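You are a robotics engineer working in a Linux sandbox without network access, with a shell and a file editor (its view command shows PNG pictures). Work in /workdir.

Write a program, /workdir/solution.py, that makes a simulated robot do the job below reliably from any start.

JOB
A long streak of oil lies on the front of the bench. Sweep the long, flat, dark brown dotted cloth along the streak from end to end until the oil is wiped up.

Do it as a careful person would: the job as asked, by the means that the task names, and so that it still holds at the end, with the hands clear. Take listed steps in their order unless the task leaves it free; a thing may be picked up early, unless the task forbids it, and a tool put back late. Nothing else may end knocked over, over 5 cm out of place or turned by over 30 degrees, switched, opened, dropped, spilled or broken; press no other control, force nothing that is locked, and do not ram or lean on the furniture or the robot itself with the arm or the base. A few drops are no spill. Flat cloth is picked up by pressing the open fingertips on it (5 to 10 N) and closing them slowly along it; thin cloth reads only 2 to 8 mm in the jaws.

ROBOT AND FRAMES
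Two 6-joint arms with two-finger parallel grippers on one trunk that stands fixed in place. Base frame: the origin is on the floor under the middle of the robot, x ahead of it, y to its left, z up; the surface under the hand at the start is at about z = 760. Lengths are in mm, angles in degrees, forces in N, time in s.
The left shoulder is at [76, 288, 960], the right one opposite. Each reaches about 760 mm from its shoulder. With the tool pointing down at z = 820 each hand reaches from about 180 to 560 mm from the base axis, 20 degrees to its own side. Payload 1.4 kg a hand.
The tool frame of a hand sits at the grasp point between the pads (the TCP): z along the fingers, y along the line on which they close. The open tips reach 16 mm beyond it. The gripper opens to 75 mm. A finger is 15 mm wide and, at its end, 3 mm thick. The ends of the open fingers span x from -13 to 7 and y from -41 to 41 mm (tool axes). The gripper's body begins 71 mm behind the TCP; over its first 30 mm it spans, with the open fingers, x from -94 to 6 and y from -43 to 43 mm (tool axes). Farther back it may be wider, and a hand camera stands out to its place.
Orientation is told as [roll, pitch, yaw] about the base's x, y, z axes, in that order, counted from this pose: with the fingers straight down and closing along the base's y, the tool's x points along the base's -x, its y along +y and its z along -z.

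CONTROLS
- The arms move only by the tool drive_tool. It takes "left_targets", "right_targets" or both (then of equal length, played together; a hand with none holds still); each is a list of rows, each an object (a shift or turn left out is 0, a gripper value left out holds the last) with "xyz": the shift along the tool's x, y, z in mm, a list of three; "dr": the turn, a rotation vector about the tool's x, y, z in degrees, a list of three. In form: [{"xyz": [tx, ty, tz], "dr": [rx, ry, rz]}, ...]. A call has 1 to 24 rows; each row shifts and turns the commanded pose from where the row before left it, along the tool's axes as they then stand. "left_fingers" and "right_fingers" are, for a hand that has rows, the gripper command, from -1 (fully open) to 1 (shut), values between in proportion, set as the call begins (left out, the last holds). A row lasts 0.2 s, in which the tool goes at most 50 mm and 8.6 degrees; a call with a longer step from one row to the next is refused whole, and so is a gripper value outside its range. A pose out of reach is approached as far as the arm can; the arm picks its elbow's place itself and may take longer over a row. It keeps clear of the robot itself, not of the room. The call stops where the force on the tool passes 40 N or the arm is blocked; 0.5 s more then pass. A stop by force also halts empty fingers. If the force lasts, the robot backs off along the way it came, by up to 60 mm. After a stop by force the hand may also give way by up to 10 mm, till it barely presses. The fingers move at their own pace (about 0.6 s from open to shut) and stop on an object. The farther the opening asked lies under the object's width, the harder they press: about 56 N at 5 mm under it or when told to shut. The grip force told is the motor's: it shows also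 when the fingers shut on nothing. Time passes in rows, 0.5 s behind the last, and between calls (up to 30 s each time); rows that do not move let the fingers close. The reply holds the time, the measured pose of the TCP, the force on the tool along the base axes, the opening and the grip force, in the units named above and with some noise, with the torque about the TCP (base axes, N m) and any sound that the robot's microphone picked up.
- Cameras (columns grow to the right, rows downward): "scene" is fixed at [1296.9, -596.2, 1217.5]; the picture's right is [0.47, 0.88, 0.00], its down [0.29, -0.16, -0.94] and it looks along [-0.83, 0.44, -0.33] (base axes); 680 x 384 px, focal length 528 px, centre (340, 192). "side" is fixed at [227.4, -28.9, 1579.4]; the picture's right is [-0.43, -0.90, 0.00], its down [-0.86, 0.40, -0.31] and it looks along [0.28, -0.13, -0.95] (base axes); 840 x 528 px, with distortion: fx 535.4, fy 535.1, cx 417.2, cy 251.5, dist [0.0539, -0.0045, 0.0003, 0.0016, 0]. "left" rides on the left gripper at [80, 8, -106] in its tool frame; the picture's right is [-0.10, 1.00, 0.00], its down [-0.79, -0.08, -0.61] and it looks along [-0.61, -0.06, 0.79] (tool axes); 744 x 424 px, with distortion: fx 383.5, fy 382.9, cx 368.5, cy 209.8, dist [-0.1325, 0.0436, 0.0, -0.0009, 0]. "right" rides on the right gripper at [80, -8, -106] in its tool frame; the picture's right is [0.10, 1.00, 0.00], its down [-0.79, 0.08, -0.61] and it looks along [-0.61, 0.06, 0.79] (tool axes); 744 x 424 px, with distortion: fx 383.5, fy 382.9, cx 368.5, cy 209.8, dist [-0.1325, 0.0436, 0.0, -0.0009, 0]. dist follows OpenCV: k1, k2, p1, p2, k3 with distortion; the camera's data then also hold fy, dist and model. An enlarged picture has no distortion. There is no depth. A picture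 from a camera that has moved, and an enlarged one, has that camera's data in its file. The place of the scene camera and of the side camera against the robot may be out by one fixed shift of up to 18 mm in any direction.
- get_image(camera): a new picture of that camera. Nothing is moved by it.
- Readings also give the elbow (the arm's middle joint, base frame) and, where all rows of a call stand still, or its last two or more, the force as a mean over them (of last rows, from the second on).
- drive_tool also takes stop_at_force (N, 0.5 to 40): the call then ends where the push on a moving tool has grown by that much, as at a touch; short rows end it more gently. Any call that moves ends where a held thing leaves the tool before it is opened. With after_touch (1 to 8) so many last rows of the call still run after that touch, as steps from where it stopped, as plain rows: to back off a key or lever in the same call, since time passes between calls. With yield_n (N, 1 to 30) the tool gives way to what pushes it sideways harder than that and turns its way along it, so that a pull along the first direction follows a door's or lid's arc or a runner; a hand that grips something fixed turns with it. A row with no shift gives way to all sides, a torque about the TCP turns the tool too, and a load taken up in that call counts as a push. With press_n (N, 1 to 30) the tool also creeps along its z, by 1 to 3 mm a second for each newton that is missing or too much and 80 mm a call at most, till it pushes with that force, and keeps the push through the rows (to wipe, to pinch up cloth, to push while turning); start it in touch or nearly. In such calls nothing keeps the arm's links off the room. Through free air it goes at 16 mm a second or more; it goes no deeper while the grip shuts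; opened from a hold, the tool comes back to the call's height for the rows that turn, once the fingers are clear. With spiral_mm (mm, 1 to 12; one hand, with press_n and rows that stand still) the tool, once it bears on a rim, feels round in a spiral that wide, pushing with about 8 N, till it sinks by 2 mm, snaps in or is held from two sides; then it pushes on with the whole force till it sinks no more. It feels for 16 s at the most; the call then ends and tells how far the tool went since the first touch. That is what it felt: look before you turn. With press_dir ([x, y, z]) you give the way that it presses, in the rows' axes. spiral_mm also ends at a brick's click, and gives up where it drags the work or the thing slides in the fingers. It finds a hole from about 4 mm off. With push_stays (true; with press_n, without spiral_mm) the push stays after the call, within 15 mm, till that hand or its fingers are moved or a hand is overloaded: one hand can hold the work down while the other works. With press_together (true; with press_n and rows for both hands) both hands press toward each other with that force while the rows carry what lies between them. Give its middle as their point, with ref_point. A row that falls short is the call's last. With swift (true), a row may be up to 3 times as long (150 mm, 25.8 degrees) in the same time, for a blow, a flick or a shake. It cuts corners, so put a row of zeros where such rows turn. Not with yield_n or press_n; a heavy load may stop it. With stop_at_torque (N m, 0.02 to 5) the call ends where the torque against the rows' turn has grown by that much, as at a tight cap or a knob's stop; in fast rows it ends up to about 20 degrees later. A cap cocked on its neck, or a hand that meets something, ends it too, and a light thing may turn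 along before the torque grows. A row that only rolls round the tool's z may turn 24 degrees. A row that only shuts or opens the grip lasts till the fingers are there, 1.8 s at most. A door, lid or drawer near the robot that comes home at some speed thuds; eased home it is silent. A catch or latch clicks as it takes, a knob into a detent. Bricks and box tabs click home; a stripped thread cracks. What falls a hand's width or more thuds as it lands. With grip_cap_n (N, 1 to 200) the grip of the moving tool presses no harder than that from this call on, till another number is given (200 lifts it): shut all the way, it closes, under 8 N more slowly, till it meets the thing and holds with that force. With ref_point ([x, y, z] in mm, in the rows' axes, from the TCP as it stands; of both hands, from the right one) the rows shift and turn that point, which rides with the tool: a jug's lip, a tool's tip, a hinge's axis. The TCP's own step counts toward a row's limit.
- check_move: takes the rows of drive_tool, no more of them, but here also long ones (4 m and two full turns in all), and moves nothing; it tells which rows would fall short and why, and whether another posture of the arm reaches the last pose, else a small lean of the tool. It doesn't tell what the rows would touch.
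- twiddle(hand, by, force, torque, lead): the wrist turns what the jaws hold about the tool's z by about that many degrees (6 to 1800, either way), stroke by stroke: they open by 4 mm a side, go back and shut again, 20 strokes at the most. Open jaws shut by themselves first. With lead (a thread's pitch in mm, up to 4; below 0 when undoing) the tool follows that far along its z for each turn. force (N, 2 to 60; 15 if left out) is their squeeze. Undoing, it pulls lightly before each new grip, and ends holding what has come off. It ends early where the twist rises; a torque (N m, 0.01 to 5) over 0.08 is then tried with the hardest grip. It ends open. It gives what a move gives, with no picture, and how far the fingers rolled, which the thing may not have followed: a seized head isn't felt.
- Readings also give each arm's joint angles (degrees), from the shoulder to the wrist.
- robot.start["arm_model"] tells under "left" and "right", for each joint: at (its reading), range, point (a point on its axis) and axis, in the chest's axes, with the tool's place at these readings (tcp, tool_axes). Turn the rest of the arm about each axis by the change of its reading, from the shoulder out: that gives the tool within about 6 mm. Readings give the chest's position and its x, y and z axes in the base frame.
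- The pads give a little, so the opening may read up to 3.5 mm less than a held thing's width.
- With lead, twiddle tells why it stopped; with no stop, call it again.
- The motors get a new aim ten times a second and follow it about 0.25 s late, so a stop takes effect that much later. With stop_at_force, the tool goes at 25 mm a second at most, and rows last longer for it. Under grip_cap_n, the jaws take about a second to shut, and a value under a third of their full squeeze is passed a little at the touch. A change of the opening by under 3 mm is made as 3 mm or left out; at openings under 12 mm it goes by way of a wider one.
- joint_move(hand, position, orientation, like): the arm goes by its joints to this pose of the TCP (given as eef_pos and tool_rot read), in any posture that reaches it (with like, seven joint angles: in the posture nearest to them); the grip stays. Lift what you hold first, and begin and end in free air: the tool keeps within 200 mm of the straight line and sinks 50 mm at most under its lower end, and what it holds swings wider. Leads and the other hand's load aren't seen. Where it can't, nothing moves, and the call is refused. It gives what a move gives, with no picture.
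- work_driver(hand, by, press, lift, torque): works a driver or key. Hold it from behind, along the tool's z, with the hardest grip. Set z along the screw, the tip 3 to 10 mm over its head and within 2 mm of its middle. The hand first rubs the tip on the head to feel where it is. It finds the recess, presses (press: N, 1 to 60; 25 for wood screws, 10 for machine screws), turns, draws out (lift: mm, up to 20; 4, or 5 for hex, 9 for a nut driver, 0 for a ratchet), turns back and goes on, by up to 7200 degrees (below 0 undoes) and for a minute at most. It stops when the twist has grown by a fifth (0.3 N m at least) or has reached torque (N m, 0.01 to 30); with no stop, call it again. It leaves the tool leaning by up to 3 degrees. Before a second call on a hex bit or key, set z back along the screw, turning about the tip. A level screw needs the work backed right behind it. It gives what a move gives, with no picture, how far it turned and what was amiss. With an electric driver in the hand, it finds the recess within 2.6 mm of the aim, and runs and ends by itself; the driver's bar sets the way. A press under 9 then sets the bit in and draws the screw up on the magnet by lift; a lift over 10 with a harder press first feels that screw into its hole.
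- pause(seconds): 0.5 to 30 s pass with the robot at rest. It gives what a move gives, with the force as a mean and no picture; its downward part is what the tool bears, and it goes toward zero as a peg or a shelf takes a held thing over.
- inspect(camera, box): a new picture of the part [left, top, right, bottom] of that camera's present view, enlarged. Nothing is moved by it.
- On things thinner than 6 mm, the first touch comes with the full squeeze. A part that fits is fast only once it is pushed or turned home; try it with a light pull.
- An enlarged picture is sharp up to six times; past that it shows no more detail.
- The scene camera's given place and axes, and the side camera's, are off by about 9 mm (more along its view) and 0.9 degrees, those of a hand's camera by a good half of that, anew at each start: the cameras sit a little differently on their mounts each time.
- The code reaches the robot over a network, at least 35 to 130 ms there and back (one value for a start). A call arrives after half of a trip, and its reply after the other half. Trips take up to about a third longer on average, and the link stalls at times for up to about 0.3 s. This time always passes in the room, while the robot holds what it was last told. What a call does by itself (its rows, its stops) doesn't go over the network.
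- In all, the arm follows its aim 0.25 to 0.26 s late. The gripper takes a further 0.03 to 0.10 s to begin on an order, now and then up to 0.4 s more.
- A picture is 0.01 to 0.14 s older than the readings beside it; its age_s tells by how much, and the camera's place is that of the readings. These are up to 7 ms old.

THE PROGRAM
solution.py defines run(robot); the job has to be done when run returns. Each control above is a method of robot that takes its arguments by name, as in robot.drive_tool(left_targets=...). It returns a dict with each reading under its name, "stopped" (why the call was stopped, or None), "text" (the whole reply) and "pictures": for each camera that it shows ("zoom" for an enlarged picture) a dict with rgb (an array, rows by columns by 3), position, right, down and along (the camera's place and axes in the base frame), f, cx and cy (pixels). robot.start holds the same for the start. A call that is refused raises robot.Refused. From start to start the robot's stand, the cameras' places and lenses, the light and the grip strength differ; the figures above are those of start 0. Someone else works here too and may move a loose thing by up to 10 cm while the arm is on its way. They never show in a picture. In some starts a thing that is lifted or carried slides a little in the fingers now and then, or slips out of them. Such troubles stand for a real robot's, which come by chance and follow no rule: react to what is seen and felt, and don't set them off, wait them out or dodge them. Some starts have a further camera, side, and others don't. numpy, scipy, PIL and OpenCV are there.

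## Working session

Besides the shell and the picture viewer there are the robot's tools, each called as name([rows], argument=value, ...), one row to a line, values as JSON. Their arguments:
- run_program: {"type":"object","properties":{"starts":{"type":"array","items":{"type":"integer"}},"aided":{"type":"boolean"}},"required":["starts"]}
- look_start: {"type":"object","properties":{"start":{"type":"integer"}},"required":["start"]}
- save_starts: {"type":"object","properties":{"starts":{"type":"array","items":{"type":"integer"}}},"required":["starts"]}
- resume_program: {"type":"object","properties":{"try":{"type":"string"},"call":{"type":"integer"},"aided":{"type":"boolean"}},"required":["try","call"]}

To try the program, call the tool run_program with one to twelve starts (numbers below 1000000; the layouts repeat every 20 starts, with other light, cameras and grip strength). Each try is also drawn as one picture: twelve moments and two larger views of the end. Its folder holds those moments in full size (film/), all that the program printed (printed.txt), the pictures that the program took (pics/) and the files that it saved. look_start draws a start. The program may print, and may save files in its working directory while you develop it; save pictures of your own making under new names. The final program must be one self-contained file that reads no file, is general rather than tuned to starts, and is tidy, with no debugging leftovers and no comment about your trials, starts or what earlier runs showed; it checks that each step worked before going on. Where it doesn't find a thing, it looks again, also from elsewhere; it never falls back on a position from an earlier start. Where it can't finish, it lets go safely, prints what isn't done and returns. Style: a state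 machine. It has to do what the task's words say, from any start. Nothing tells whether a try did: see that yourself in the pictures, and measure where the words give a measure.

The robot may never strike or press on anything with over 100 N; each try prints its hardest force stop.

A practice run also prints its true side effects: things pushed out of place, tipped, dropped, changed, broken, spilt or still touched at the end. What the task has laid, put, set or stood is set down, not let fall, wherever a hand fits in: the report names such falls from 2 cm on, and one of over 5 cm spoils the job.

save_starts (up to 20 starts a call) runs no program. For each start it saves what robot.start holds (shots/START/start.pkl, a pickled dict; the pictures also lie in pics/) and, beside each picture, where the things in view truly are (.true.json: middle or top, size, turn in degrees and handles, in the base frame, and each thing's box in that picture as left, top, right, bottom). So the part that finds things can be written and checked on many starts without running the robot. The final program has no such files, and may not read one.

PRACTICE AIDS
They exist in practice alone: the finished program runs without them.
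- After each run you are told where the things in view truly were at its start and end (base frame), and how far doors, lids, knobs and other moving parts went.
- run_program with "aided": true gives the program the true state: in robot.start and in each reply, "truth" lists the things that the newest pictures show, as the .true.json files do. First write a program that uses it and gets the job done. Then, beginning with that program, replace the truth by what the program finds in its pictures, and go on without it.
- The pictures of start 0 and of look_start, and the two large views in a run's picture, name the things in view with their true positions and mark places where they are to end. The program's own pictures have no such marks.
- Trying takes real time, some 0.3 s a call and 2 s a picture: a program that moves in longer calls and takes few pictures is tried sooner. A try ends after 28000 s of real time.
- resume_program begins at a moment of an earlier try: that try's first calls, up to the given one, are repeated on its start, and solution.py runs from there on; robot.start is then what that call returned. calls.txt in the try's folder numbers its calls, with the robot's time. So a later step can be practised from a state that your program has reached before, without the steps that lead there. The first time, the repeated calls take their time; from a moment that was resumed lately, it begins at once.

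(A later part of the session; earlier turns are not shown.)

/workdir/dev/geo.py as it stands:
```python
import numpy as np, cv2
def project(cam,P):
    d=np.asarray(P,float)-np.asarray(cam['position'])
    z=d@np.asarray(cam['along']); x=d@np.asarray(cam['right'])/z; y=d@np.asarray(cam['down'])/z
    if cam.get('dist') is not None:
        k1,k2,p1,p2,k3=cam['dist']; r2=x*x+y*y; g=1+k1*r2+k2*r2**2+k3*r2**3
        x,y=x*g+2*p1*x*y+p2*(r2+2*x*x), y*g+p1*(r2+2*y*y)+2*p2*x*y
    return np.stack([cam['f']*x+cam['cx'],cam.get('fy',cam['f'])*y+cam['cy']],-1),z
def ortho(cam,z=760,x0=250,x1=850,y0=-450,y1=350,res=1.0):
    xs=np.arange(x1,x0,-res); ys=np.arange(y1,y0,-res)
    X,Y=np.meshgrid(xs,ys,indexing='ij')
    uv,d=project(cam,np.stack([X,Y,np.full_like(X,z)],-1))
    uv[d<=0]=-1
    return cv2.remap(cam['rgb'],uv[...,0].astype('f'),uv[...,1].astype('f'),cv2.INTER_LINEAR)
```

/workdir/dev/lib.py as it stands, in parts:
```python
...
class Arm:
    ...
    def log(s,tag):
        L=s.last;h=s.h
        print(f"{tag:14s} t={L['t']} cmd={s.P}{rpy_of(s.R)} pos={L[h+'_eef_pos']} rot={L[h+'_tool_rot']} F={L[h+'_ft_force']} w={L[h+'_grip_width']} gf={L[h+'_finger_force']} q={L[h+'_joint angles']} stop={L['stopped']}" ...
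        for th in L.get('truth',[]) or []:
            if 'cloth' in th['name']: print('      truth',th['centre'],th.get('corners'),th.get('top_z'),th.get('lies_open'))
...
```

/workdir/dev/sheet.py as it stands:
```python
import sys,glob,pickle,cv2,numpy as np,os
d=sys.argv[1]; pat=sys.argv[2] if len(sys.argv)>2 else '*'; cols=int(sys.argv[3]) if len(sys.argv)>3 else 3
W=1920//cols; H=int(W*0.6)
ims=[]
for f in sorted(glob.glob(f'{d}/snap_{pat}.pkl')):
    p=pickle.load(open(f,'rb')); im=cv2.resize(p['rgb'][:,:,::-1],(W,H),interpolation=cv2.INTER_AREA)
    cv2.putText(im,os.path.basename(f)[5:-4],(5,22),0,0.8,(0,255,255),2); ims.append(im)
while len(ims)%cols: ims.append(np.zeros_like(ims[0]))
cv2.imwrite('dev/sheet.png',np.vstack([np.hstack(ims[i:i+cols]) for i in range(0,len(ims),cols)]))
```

```bash
cd /workdir; cut -c1-250 runs/003_start0/printed.txt | head -75; python3 dev/sheet.py runs/003_start0 '[aefgh]_*' 3
```

```text
left away      t=2.1 cmd=[300. 330. 960.][0. 0. 0.] pos=[301.2, 329.0, 957.1] rot=[0.4, 0.3, 0.3] F=[1.4, -0.6, -0.6] w=75.0 gf=0.0 q=[-5.6, 3.7, 0.0, 106.1, 70.5, 90.4, -5.3] stop=None
      truth [660.0, -142.0, 766.0] [[721.0, -275.0, 763.0], [693.0, 0.0, 763.0], [597.0, -9.0, 763.0], [625.0, -281.0, 763.0]] 771.0 0.53
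look           t=3.7 cmd=[ 480. -142.  980.][  0. -20.   0.] pos=[478.6, -144.7, 981.4] rot=[0.3, -19.8, 0.0] F=[-10.2, -4.7, -4.7] w=75.0 gf=0.1 q=[20.9, 31.8, 0.0, 63.3, 66.2, 96.6, 19.8] stop=None
      truth [660.0, -142.0, 766.0] [[721.0, -275.0, 763.0], [693.0, 0.0, 763.0], [597.0, -9.0, 763.0], [625.0, -281.0, 763.0]] 771.0 0.53
above          t=6.2 cmd=[ 627.  -142.8  843.9][ -0. -30.   6.] pos=[625.6, -140.1, 848.2] rot=[-0.1, -30.2, 5.7] F=[-13.3, -3.2, -0.7] w=75.0 gf=0.1 q=[16.7, 62.6, 0.0, 42.0, 45.8, 95.5, 9.5] stop=None
      truth [660.0, -142.0, 766.0] [[721.0, -275.0, 763.0], [693.0, 0.0, 763.0], [597.0, -9.0, 763.0], [625.0, -281.0, 763.0]] 771.0 0.53
down           t=8.2 cmd=[ 627.  -142.8  813.9][ -0. -30.   6.] pos=[629.4, -139.1, 823.9] rot=[0.1, -30.9, 5.6] F=[-0.4, -0.4, 2.7] w=75.0 gf=0.1 q=[16.6, 63.5, 0.0, 45.9, 40.1, 95.5, 9.4] stop=None
      truth [660.0, -142.0, 766.0] [[721.0, -275.0, 763.0], [693.0, 0.0, 763.0], [597.0, -9.0, 763.0], [625.0, -281.0, 763.0]] 771.0 0.53
     torque [-0.02, 0.03, -0.04] [-1.92, -0.01, 2.02]
down           t=9.7 cmd=[ 627.  -142.8  798.9][ -0. -30.   6.] pos=[630.5, -139.3, 809.4] rot=[0.1, -31.0, 5.6] F=[-0.4, 0.4, 1.8] w=75.0 gf=0.0 q=[16.6, 64.4, 0.0, 47.6, 37.5, 95.5, 9.4] stop=None
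      truth [660.0, -142.0, 766.0] [[721.0, -275.0, 763.0], [693.0, 0.0, 763.0], [597.0, -9.0, 763.0], [625.0, -281.0, 763.0]] 771.0 0.53
     torque [0.0, 0.02, -0.06] [1.65, 1.15, 1.42]
down           t=11.1 cmd=[ 627.  -142.8  788.9][ -0. -30.   6.] pos=[629.6, -140.4, 798.1] rot=[0.1, -31.0, 5.6] F=[-1.3, 0.7, 1.9] w=75.0 gf=0.0 q=[16.5, 64.8, 0.0, 49.3, 35.3, 95.5, 9.3] stop=None
      truth [660.0, -142.0, 766.0] [[721.0, -275.0, 763.0], [693.0, 0.0, 763.0], [597.0, -9.0, 763.0], [625.0, -281.0, 763.0]] 771.0 0.53
     torque [0.0, 0.05, -0.07] [-0.83, -0.14, 1.71]
down           t=12.6 cmd=[ 627.  -142.8  778.9][ -0. -30.   6.] pos=[629.4, -140.1, 790.0] rot=[0.1, -31.0, 5.7] F=[0.1, 0.1, 1.8] w=75.0 gf=0.0 q=[16.5, 65.3, 0.0, 50.3, 33.9, 95.5, 9.3] stop=None
      truth [660.0, -142.0, 766.0] [[721.0, -275.0, 763.0], [693.0, 0.0, 763.0], [597.0, -9.0, 763.0], [625.0, -281.0, 763.0]] 771.0 0.53
     torque [-0.06, 0.02, -0.05] [-0.87, 0.17, 2.12]
down           t=14.0 cmd=[ 627.  -142.8  768.9][ -0. -30.   6.] pos=[631.2, -140.1, 782.1] rot=[0.2, -31.3, 5.6] F=[-0.3, 0.3, 2.8] w=75.0 gf=0.1 q=[16.5, 66.0, 0.0, 50.7, 32.4, 95.4, 9.3] stop=None
      truth [660.0, -142.0, 765.0] [[720.0, -275.0, 763.0], [693.0, 0.0, 763.0], [597.0, -10.0, 763.0], [625.0, -281.0, 763.0]] 771.0 0.52
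     torque [-0.03, 0.03, -0.02] [0.74, 0.81, 2.69]
down           t=15.5 cmd=[ 627.  -142.8  758.9][ -0. -30.   6.] pos=[634.8, -139.1, 780.6] rot=[0.4, -32.2, 5.5] F=[-1.6, 0.7, 4.4] w=75.0 gf=0.0 q=[16.5, 66.3, 0.0, 50.9, 31.0, 95.4, 9.3] stop=None
      truth [663.0, -141.0, 765.0] [[722.0, -275.0, 763.0], [697.0, 0.0, 763.0], [602.0, -9.0, 763.0], [626.0, -279.0, 763.0]] 771.0 0.53
     torque [-0.01, 0.1, -0.02] [-0.92, 0.42, 4.41]
down           t=17.0 cmd=[ 627.  -142.8  748.9][ -0. -30.   6.] pos=[640.8, -137.8, 779.3] rot=[0.8, -33.7, 5.3] F=[-2.2, 0.7, 5.7] w=75.0 gf=0.1 q=[16.4, 66.7, 0.0, 51.0, 29.0, 95.4, 9.3] stop=None
      truth [670.0, -139.0, 765.0] [[727.0, -274.0, 763.0], [704.0, 2.0, 763.0], [608.0, -7.0, 763.0], [631.0, -277.0, 763.0]] 771.0 0.53
     torque [0.02, 0.03, -0.04] [-2.27, 0.2, 6.04]
down           t=18.4 cmd=[ 627.  -142.8  738.9][ -0. -30.   6.] pos=[645.4, -136.4, 778.2] rot=[1.1, -34.8, 5.1] F=[-8.2, -0.7, 7.6] w=75.0 gf=0.1 q=[16.4, 67.1, 0.0, 50.9, 27.5, 95.4, 9.3] stop=None
      truth [674.0, -138.0, 765.0] [[731.0, -273.0, 763.0], [709.0, 3.0, 763.0], [614.0, -6.0, 763.0], [635.0, -275.0, 763.0]] 771.0 0.52
     torque [0.01, 0.02, -0.03] [-9.33, -2.28, 7.71]
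close          t=20.0 cmd=[ 627.  -142.8  738.9][ -0. -30.   6.] pos=[647.7, -135.9, 778.1] rot=[1.0, -35.2, 5.4] F=[-8.0, -1.2, 7.1] w=60.0 gf=0.3 q=[16.4, 67.3, 0.0, 50.5, 27.2, 95.3, 9.0] stop=None
      truth [675.0, -137.0, 766.0] [[727.0, -271.0, 763.0], [703.0, 3.0, 763.0], [609.0, -15.0, 763.0], [631.0, -266.0, 763.0]] 786.0 0.51
close          t=21.8 cmd=[ 627.  -142.8  738.9][ -0. -30.   6.] pos=[651.1, -134.9, 778.3] rot=[1.2, -36.1, 5.3] F=[-3.7, -1.0, 6.4] w=45.1 gf=0.0 q=[16.4, 67.5, 0.0, 50.6, 26.1, 95.3, 9.0] stop=None
      truth [674.0, -136.0, 767.0] [[719.0, -269.0, 763.0], [696.0, 2.0, 763.0], [604.0, -26.0, 763.0], [624.0, -254.0, 763.0]] 791.0 0.49
close          t=23.4 cmd=[ 627.  -142.8  738.9][ -0. -30.   6.] pos=[652.4, -134.5, 778.5] rot=[1.3, -36.2, 5.2] F=[-2.9, -0.8, 5.9] w=30.3 gf=0.0 q=[16.4, 67.8, 0.0, 50.0, 26.3, 95.3, 9.0] stop=None
      truth [673.0, -135.0, 767.0] [[713.0, -265.0, 763.0], [689.0, -2.0, 763.0], [600.0, -38.0, 763.0], [619.0, -244.0, 763.0]] 791.0 0.47
close          t=25.4 cmd=[ 627.  -142.8  738.9][ -0. -30.   6.] pos=[653.2, -134.1, 778.4] rot=[1.3, -36.6, 5.2] F=[2.1, 0.5, 7.4] w=14.6 gf=6.7 q=[16.4, 67.8, 0.0, 50.2, 25.7, 95.3, 9.0] stop=None
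      truth [672.0, -135.0, 768.0] [[706.0, -260.0, 763.0], [683.0, -8.0, 763.0], [597.0, -51.0, 763.0], [615.0, -233.0, 763.0]] 794.0 0.44
close          t=26.6 cmd=[ 627.  -142.8  738.9][ -0. -30.   6.] pos=[654.2, -134.0, 778.5] rot=[1.3, -36.8, 5.2] F=[-6.9, -1.1, 5.1] w=8.3 gf=50.7 q=[16.4, 67.8, 0.0, 50.3, 25.4, 95.4, 9.0] stop=None
      truth [671.0, -135.0, 768.0] [[704.0, -258.0, 763.0], [681.0, -10.0, 763.0], [597.0, -55.0, 763.0], [613.0, -229.0, 763.0]] 794.0 0.43
up             t=28.6 cmd=[ 627.  -142.8  758.9][ -0. -30.   6.] pos=[651.8, -134.9, 779.8] rot=[1.2, -36.1, 5.3] F=[7.5, 1.6, 1.1] w=8.3 gf=51.0 q=[16.4, 67.7, 0.0, 49.9, 26.7, 95.4, 9.0] stop=None
      truth [670.0, -135.0, 768.0] [[705.0, -257.0, 763.0], [681.0, -11.0, 763.0], [596.0, -55.0, 763.0], [613.0, -231.0, 763.0]] 795.0 0.43
up             t=30.3 cmd=[ 627.  -142.8  778.9][ -0. -30.   6.] pos=[635.9, -139.3, 782.0] rot=[0.2, -32.1, 5.8] F=[-0.6, -0.2, -0.6] w=8.3 gf=50.5 q=[16.4, 66.8, 0.0, 49.5, 32.1, 95.4, 9.0] stop=None
      truth [657.0, -139.0, 768.0] [[705.0, -254.0, 763.0], [671.0, -18.0, 763.0], [583.0, -56.0, 763.0], [611.0, -242.0, 763.0]] 797.0 0.42
up             t=32.1 cmd=[ 627.  -142.8  798.9][ -0. -30.   6.] pos=[624.8, -142.7, 787.9] rot=[-0.4, -29.3, 6.1] F=[1.1, -0.2, -1.6] w=8.3 gf=50.5 q=[16.4, 65.9, 0.0, 49.0, 36.3, 95.4, 9.0] stop=None
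      truth [647.0, -142.0, 769.0] [[702.0, -252.0, 763.0], [660.0, -22.0, 763.0], [571.0, -59.0, 763.0], [607.0, -247.0, 763.0]] 802.0 0.42
drag           t=35.4 cmd=[ 455.9 -230.7  797.5][  2.7 -14.8  -0.3] pos=[458.9, -226.2, 794.5] rot=[2.3, -14.8, 0.7] F=[5.5, 1.3, -2.2] w=8.3 gf=50.2 q=[9.6, 35.6, 0.0, 101.0, 28.4, 90.0, 8.6] stop=None
      truth [481.0, -222.0, 770.0] [[552.0, -315.0, 763.0], [486.0, -106.0, 763.0], [399.0, -144.0, 763.0], [458.0, -331.0, 763.0]] 811.0 0.4
wipe light     t=39.3 cmd=[456.4 -22.1 797.5][  7.6 -13.   -0.9] pos=[456.1, -27.4, 801.1] rot=[6.7, -13.5, 0.1] F=[-5.2, -4.5, 1.1] w=8.3 gf=50.3 q=[32.3, 48.9, 0.0, 75.8, 40.3, 91.4, 31.3] stop=None
      truth [459.0, -45.0, 771.0] [[531.0, -27.0, 778.0], [441.0, 49.0, 763.0], [394.0, -114.0, 763.0], [480.0, -155.0, 763.0]] 817.0 0.37
wipe back      t=43.3 cmd=[ 455.9 -230.7  797.5][  2.7 -14.8  -0.3] pos=[454.7, -226.6, 794.9] rot=[3.1, -14.2, 0.3] F=[4.8, 1.4, -1.9] w=8.3 gf=50.0 q=[9.2, 35.1, 0.0, 101.7, 28.7, 89.1, 8.7] stop=None
      truth [459.0, -224.0, 770.0] [[492.0, -344.0, 763.0], [449.0, -100.0, 763.0], [375.0, -159.0, 763.0], [401.0, -315.0, 763.0]] 811.0 0.44
down           t=45.2 cmd=[ 455.9 -230.7  785.5][  2.7 -14.8  -0.3] pos=[458.1, -226.4, 791.9] rot=[3.2, -15.4, 0.3] F=[0.2, 0.2, 1.6] w=8.3 gf=50.3 q=[9.2, 35.2, 0.0, 102.4, 26.6, 89.2, 8.6] stop=None
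      truth [460.0, -225.0, 769.0] [[492.0, -345.0, 763.0], [449.0, -100.0, 763.0], [376.0, -161.0, 763.0], [401.0, -315.0, 763.0]] 809.0 0.44
down           t=46.6 cmd=[ 455.9 -230.7  775.5][  2.7 -14.8  -0.3] pos=[459.2, -226.1, 785.0] rot=[3.3, -15.7, 0.3] F=[-0.1, 1.5, 2.7] w=8.3 gf=50.2 q=[9.2, 36.1, 0.0, 102.9, 25.0, 89.2, 8.6] stop=None
      truth [461.0, -225.0, 768.0] [[492.0, -345.0, 763.0], [449.0, -100.0, 763.0], [376.0, -161.0, 763.0], [401.0, -315.0, 763.0]] 802.0 0.44
down           t=48.1 cmd=[ 455.9 -230.7  765.5][  2.7 -14.8  -0.3] pos=[460.0, -226.1, 781.6] rot=[3.3, -15.8, 0.2] F=[-2.9, 1.0, 6.8] w=8.3 gf=50.2 q=[9.2, 36.6, 0.0, 103.0, 24.4, 89.2, 8.6] stop=None
      truth [461.0, -225.0, 767.0] [[492.0, -346.0, 763.0], [449.0, -100.0, 763.0], [376.0, -161.0, 763.0], [401.0, -315.0, 763.0]] 799.0 0.44
wipe           t=51.5 cmd=[456.4 -22.1 765.5][  7.6 -13.   -0.9] pos=[469.4, -29.6, 782.6] rot=[6.8, -15.9, -0.5] F=[-1.6, -4.3, 6.1] w=8.3 gf=49.9 q=[31.7, 50.9, 0.0, 76.8, 35.2, 92.6, 30.8] stop=None
      truth [468.0, -41.0, 768.0] [[536.0, -18.0, 763.0], [446.0, 58.0, 763.0], [407.0, -118.0, 763.0], [494.0, -158.0, 763.0]] 799.0 0.4
wipe back      t=55.0 cmd=[ 455.9 -230.7  765.5][  2.7 -14.8  -0.3] pos=[474.2, -212.2, 780.8] rot=[6.2, -18.9, -0.2] F=[4.5, 4.1, 5.2] w=8.2 gf=50.4 q=[9.9, 37.3, 0.0, 102.7, 20.4, 87.1, 9.5] stop=None
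      truth [478.0, -209.0, 767.0] [[515.0, -330.0, 763.0], [466.0, -82.0, 763.0], [393.0, -142.0, 763.0], [423.0, -304.0, 763.0]] 798.0 0.44
relax          t=56.6 cmd=[ 455.9 -230.7  790.5][  2.7 -14.8  -0.3] pos=[457.0, -222.4, 787.7] rot=[4.2, -15.2, 0.0] F=[5.5, 1.2, -1.7] w=8.2 gf=49.8 q=[9.4, 35.8, 0.0, 102.8, 25.8, 88.3, 9.1] stop=None
      truth [467.0, -221.0, 768.0] [[506.0, -340.0, 763.0], [470.0, -95.0, 763.0], [388.0, -140.0, 763.0], [413.0, -320.0, 763.0]] 804.0 0.44
open           t=58.9 cmd=[ 455.9 -230.7  790.5][  2.7 -14.8  -0.3] pos=[457.3, -220.9, 787.3] rot=[4.7, -15.2, 0.0] F=[0.0, -0.4, 0.1] w=74.6 gf=0.0 q=[9.4, 35.8, 0.0, 102.7, 25.7, 87.8, 9.1] stop=None
      truth [467.0, -224.0, 769.0] [[505.0, -347.0, 763.0], [470.0, -94.0, 763.0], [387.0, -140.0, 763.0], [412.0, -325.0, 763.0]] 810.0 0.45
up             t=61.0 cmd=[ 425.9 -230.7  910.5][  2.7 -14.8  -0.3] pos=[424.5, -229.9, 903.5] rot=[2.8, -14.0, -0.3] F=[0.4, -0.3, -4.6] w=74.6 gf=0.1 q=[9.6, 19.8, 0.0, 98.1, 47.9, 89.7, 9.7] stop=None
      truth [467.0, -225.0, 769.0] [[505.0, -349.0, 763.0], [470.0, -94.0, 763.0], [387.0, -140.0, 763.0], [412.0, -328.0, 763.0]] 809.0 0.46
```

View /workdir/dev/sheet.png

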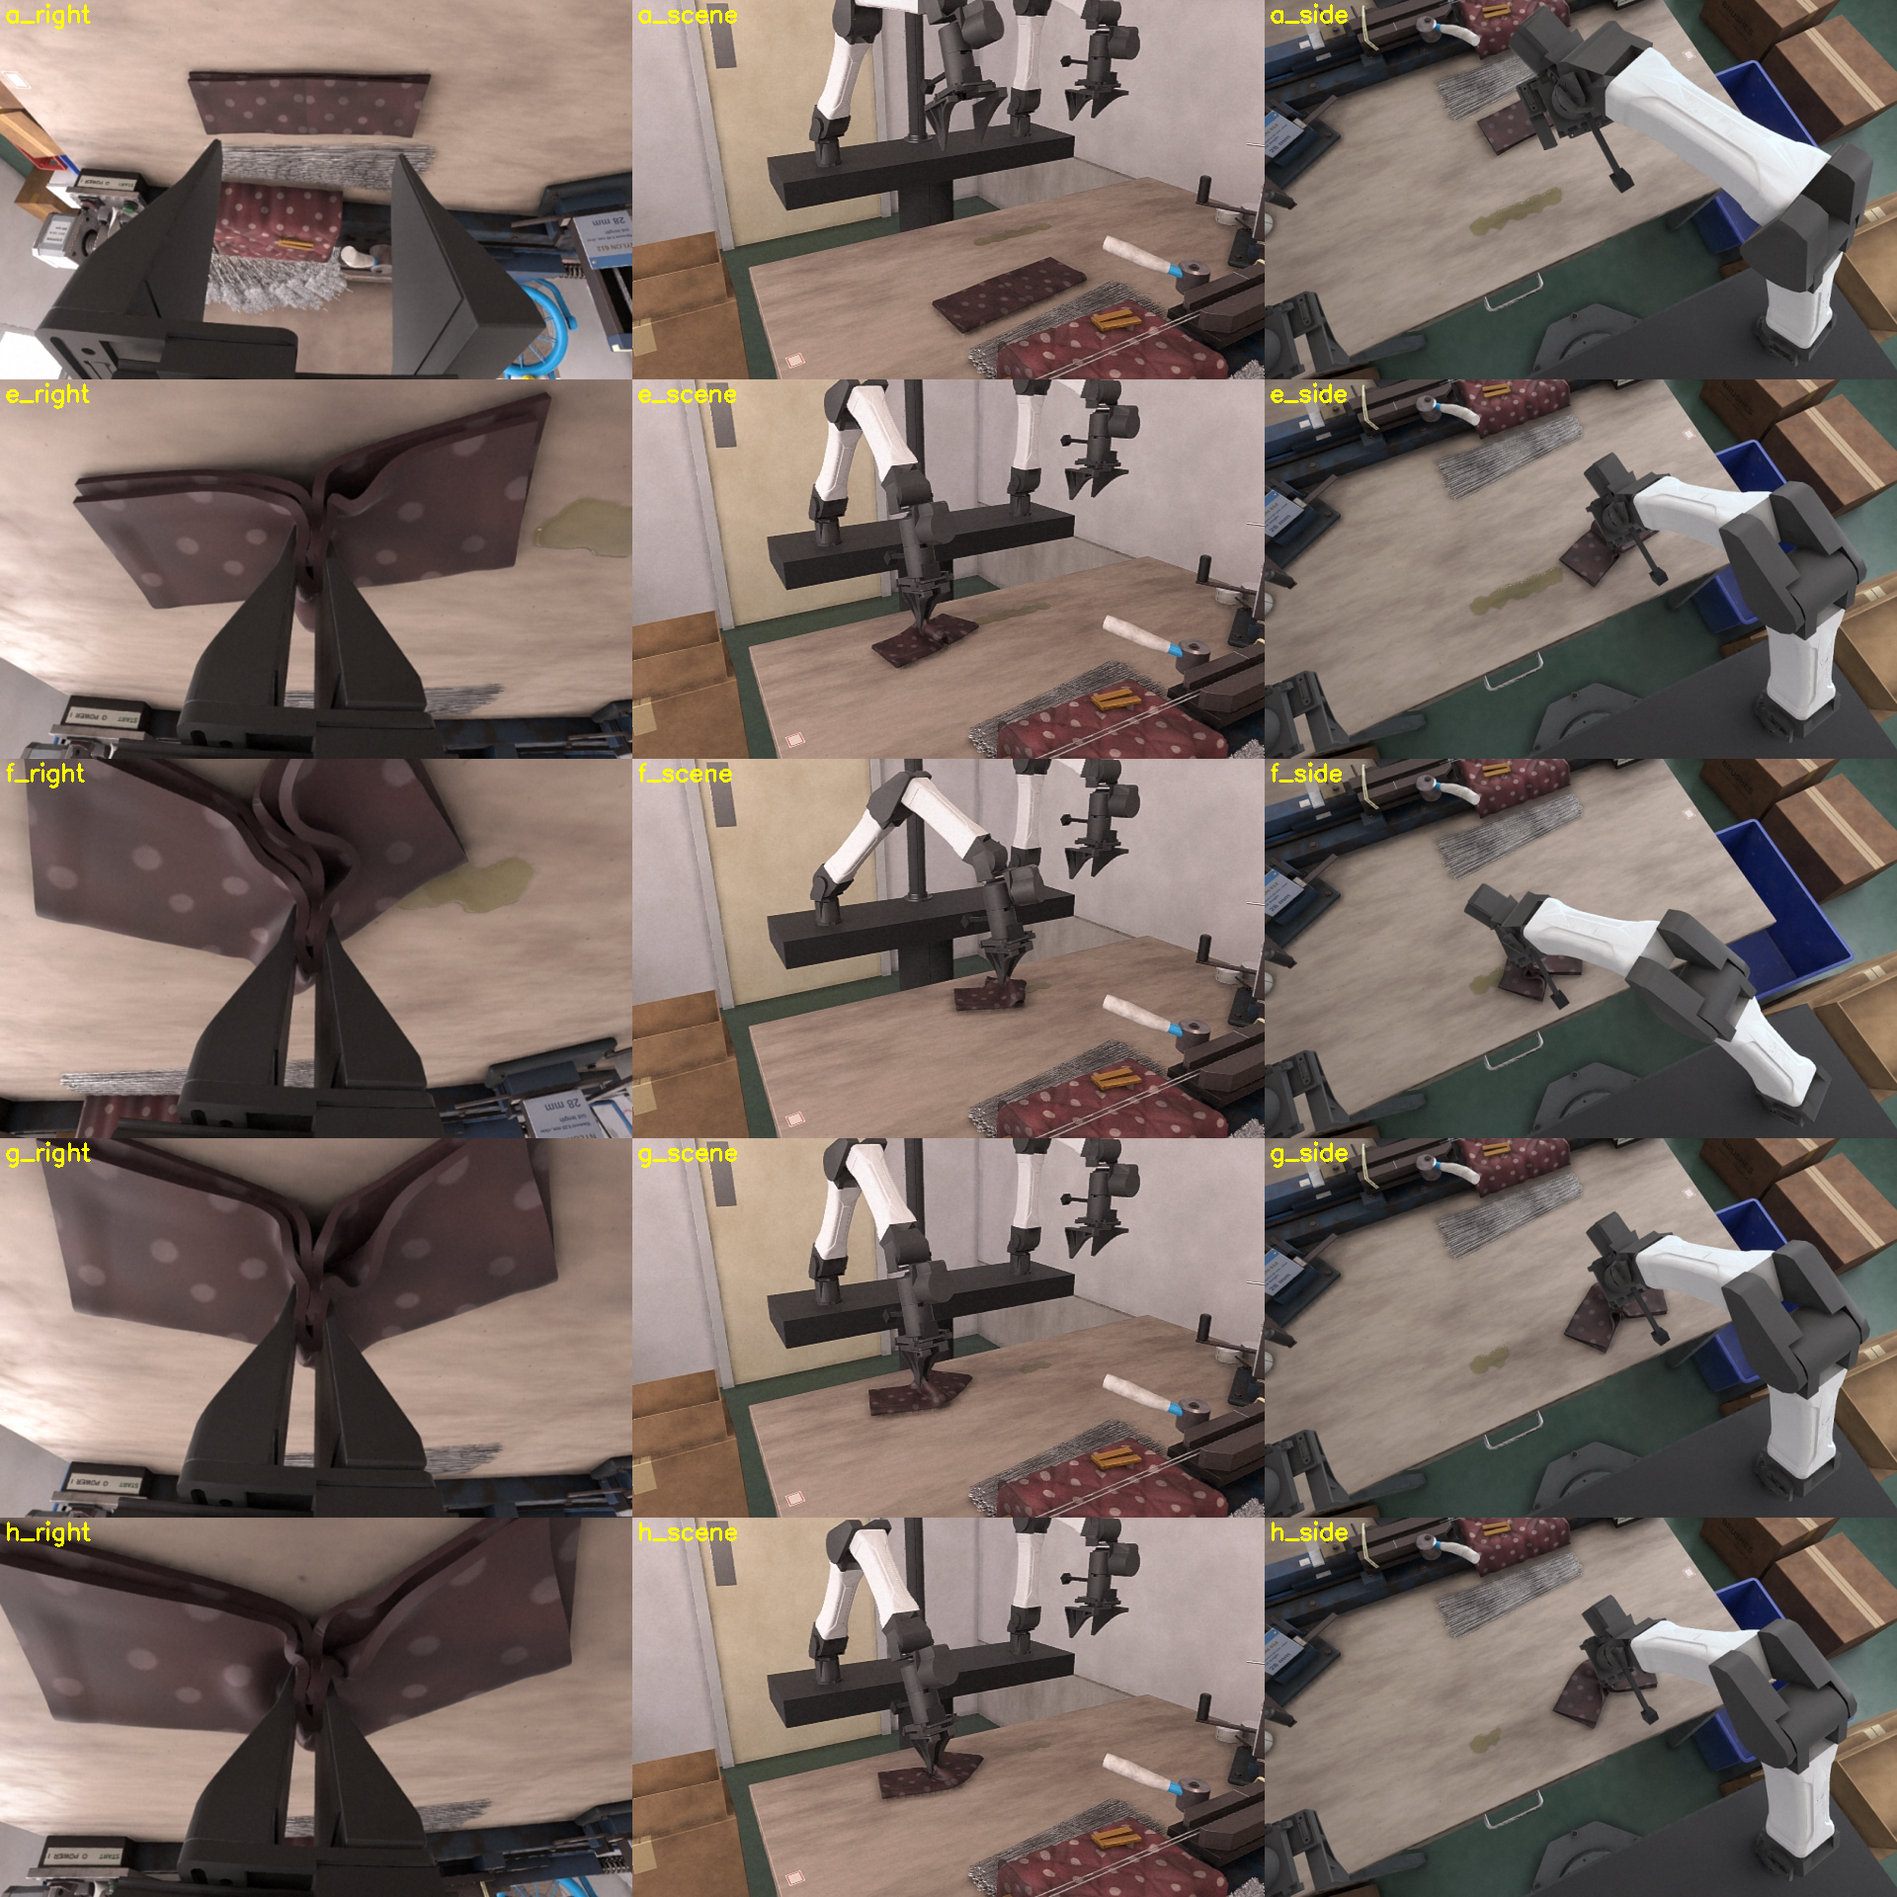

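```bash
cd /workdir; cat > dev/o2.py <<'E'
import sys; sys.path.insert(0,'dev')
from geo import *; import pickle
C=np.array([[721.0, -275.0, 771.0], [693.0, 0.0, 771.0], [597.0, -9.0, 760.0], [625.0, -281.0, 760.0]])
ims=[]
for f in ['003_start0/snap_a_right','003_start0/snap_b_right','003_start0/snap_c_right','003_start0/snap_d_right','002_start0/snap_a_right','002_start0/snap_b_right']:
    p=pickle.load(open(f'runs/{f}.pkl','rb')); im=p['rgb'][:,:,::-1].copy()
    pts=np.vstack([np.linspace(C[i],C[(i+1)%4],30) for i in range(4)])
    uv,z=project(p,pts)
    for u in uv: cv2.circle(im,tuple(np.clip(u,-999,9999).astype(int)),1,(0,255,0),-1)
    pos=np.array(p['position']); print(pos,p['along'],p.get('age_s'))
    ims.append(im)
cv2.imwrite('dev/o.png',np.vstack([np.hstack(ims[i:i+2]) for i in range(0,6,2)]))
E
python3 dev/o2.py
```

```text
[ 367.4 -153.6 1054.8] [ 0.8413  0.065  -0.5367] 0.03
[ 504.3 -160.4  900.8] [ 0.9135  0.1514 -0.3776] 0.038
[ 520.3 -157.8  820.4] [ 0.9405  0.1591 -0.3003] 0.04
[ 527.7 -156.3  816.5] [ 0.9496  0.1647 -0.2668] 0.029
[ 364.1 -152.6  984.7] [ 0.7926  0.0633 -0.6063] 0.043
[ 454.9 -147.7  904.4] [ 0.9536  0.0619 -0.2947] 0.016
```

View /workdir/dev/o.png

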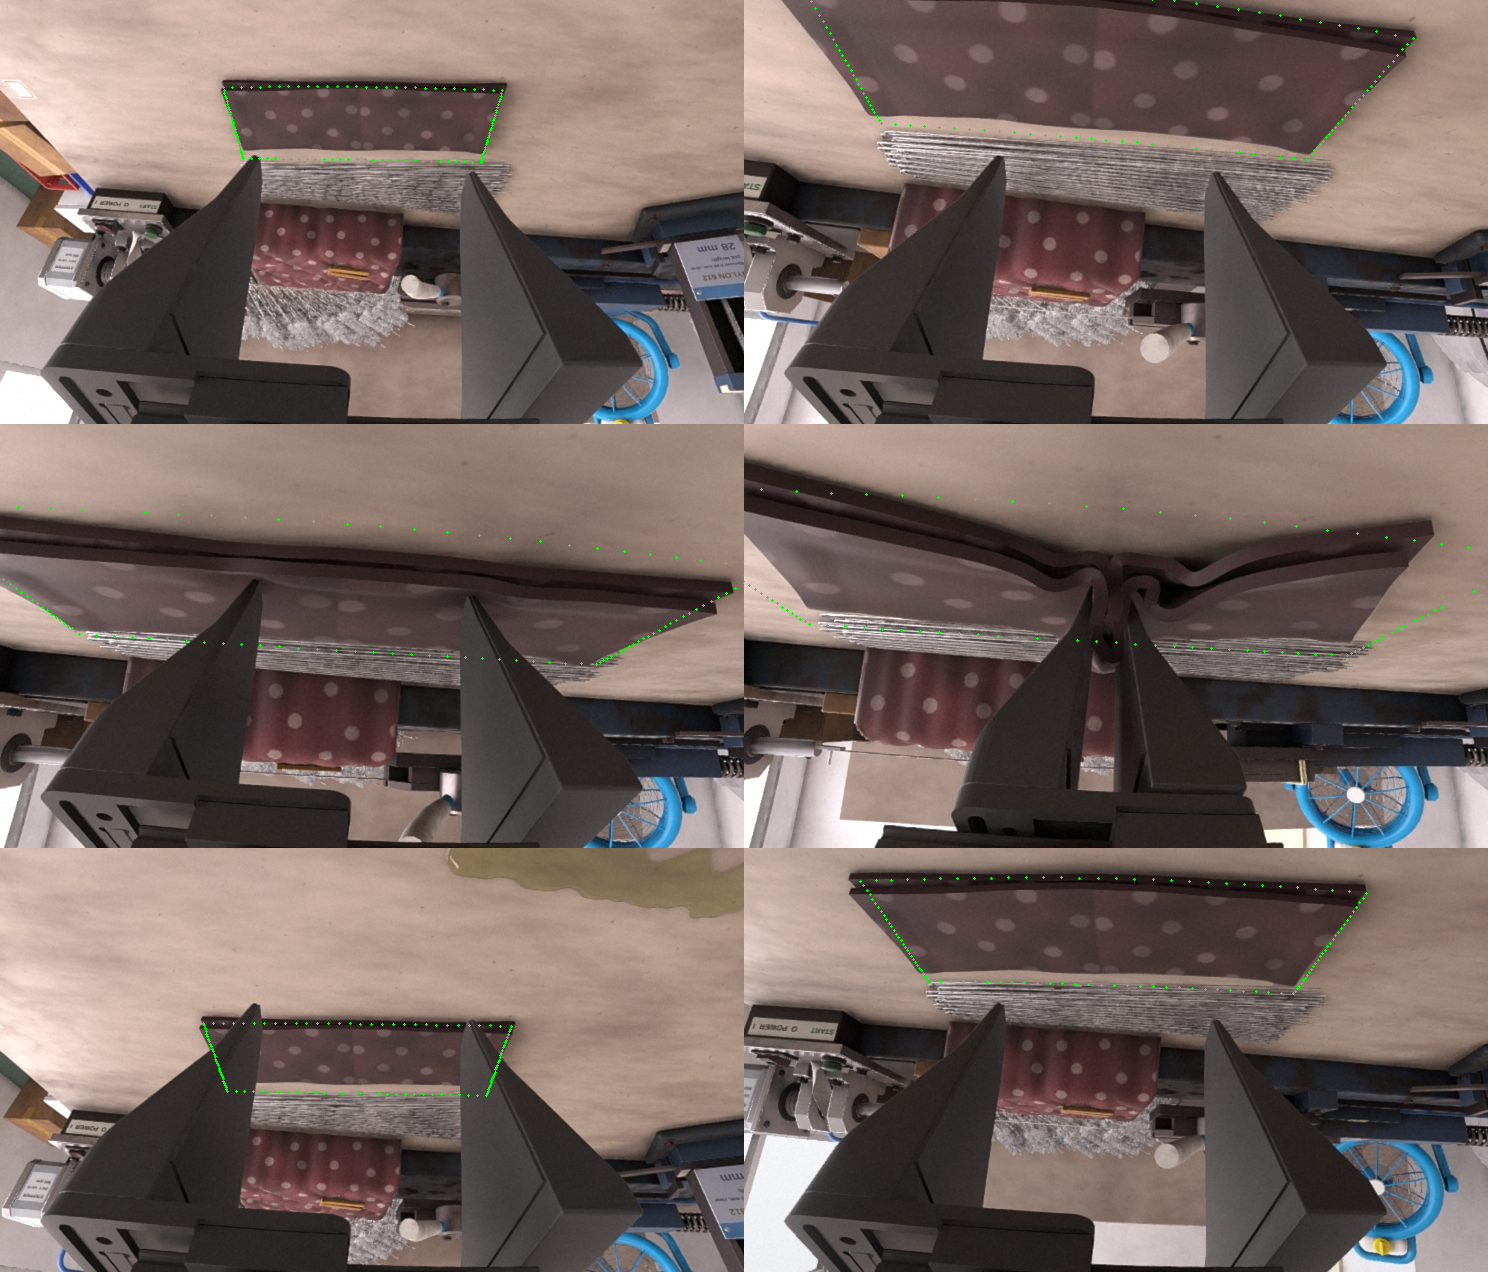

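save_starts(starts=[20,21,22,23,24,25,26,27,28,29,30,31,32,33,34,35,36,37,38,39])

```text
shots/20: start.pkl, pics/000_scene.true.json, pics/000_right.true.json, pics/000_left.true.json, pics/000_side.true.json
shots/21: start.pkl, pics/000_scene.true.json, pics/000_right.true.json, pics/000_left.true.json, pics/000_side.true.json
shots/22: start.pkl, pics/000_scene.true.json, pics/000_right.true.json, pics/000_left.true.json, pics/000_side.true.json
shots/23: start.pkl, pics/000_scene.true.json, pics/000_right.true.json, pics/000_left.true.json, pics/000_side.true.json
shots/24: start.pkl, pics/000_scene.true.json, pics/000_right.true.json, pics/000_left.true.json, pics/000_side.true.json
shots/25: start.pkl, pics/000_scene.true.json, pics/000_right.true.json, pics/000_left.true.json, pics/000_side.true.json
shots/26: start.pkl, pics/000_scene.true.json, pics/000_right.true.json, pics/000_left.true.json, pics/000_side.true.json
shots/27: start.pkl, pics/000_scene.true.json, pics/000_right.true.json, pics/000_left.true.json, pics/000_side.true.json
shots/28: start.pkl, pics/000_scene.true.json, pics/000_right.true.json, pics/000_left.true.json, pics/000_side.true.json
shots/29: start.pkl, pics/000_scene.true.json, pics/000_right.true.json, pics/000_left.true.json, pics/000_side.true.json
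shots/30: start.pkl, pics/000_scene.true.json, pics/000_right.true.json, pics/000_left.true.json, pics/000_side.true.json
shots/31: start.pkl, pics/000_scene.true.json, pics/000_right.true.json, pics/000_left.true.json, pics/000_side.true.json
shots/32: start.pkl, pics/000_scene.true.json, pics/000_right.true.json, pics/000_left.true.json, pics/000_side.true.json
shots/33: start.pkl, pics/000_scene.true.json, pics/000_right.true.json, pics/000_left.true.json, pics/000_side.true.json
shots/34: start.pkl, pics/000_scene.true.json, pics/000_right.true.json, pics/000_left.true.json, pics/000_side.true.json
shots/35: start.pkl, pics/000_scene.true.json, pics/000_right.true.json, pics/000_left.true.json, pics/000_side.true.json
shots/36: start.pkl, pics/000_scene.true.json, pics/000_right.true.json, pics/000_left.true.json, pics/000_side.true.json
shots/37: start.pkl, pics/000_scene.true.json, pics/000_right.true.json, pics/000_left.true.json, pics/000_side.true.json
shots/38: start.pkl, pics/000_scene.true.json, pics/000_right.true.json, pics/000_left.true.json, pics/000_side.true.json
shots/39: start.pkl, pics/000_scene.true.json, pics/000_right.true.json, pics/000_left.true.json, pics/000_side.true.json
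```

```bash
cd /workdir; cat > dev/st.py <<'E'
import sys; sys.path.insert(0,'dev')
from geo import *; import pickle, json
np.set_printoptions(precision=2,suppress=True)
def feats(o):
    L=np.log(cv2.GaussianBlur(o.astype('f'),(0,0),1.0)+2)
    return np.dstack([L[...,1],L[...,0]-L[...,1],L[...,2]-L[...,1]])
rows=[]
for i in range(40):
    s=pickle.load(open(f'shots/{i}/start.pkl','rb'))
    c=json.load(open(f'shots/{i}/pics/000_scene.true.json'))['things'][0]['centre']
    r=[]
    for cam in ['scene','side','left','right']:
        if cam not in s['pictures']: print(i,'no',cam); r.append(np.zeros((250,400,3),np.uint8)); continue
        o=ortho(s['pictures'][cam],x0=c[0]-330,x1=c[0]+170,y0=c[1]-300,y1=c[1]+500,res=2)
        F=feats(o); v=o.sum(2)>0
        g=F[...,0]; lower=v.copy(); lower[:120]=False
        bright=lower&(g>np.percentile(g[lower],85)-0.5)
        med=np.median(F[bright],0); D=F-med
        vis=np.dstack([128+D[...,2]*400,128+D[...,0]*80,128+D[...,1]*400]).clip(0,255).astype(np.uint8); vis[~v]=0
        r.append(vis)
    rows.append(np.hstack(r))
cv2.imwrite('dev/o.png',np.vstack([rows[i] for i in [1,4,5,9,13,15,22]]))
E
python3 dev/st.py
```

```text
(no output)
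```

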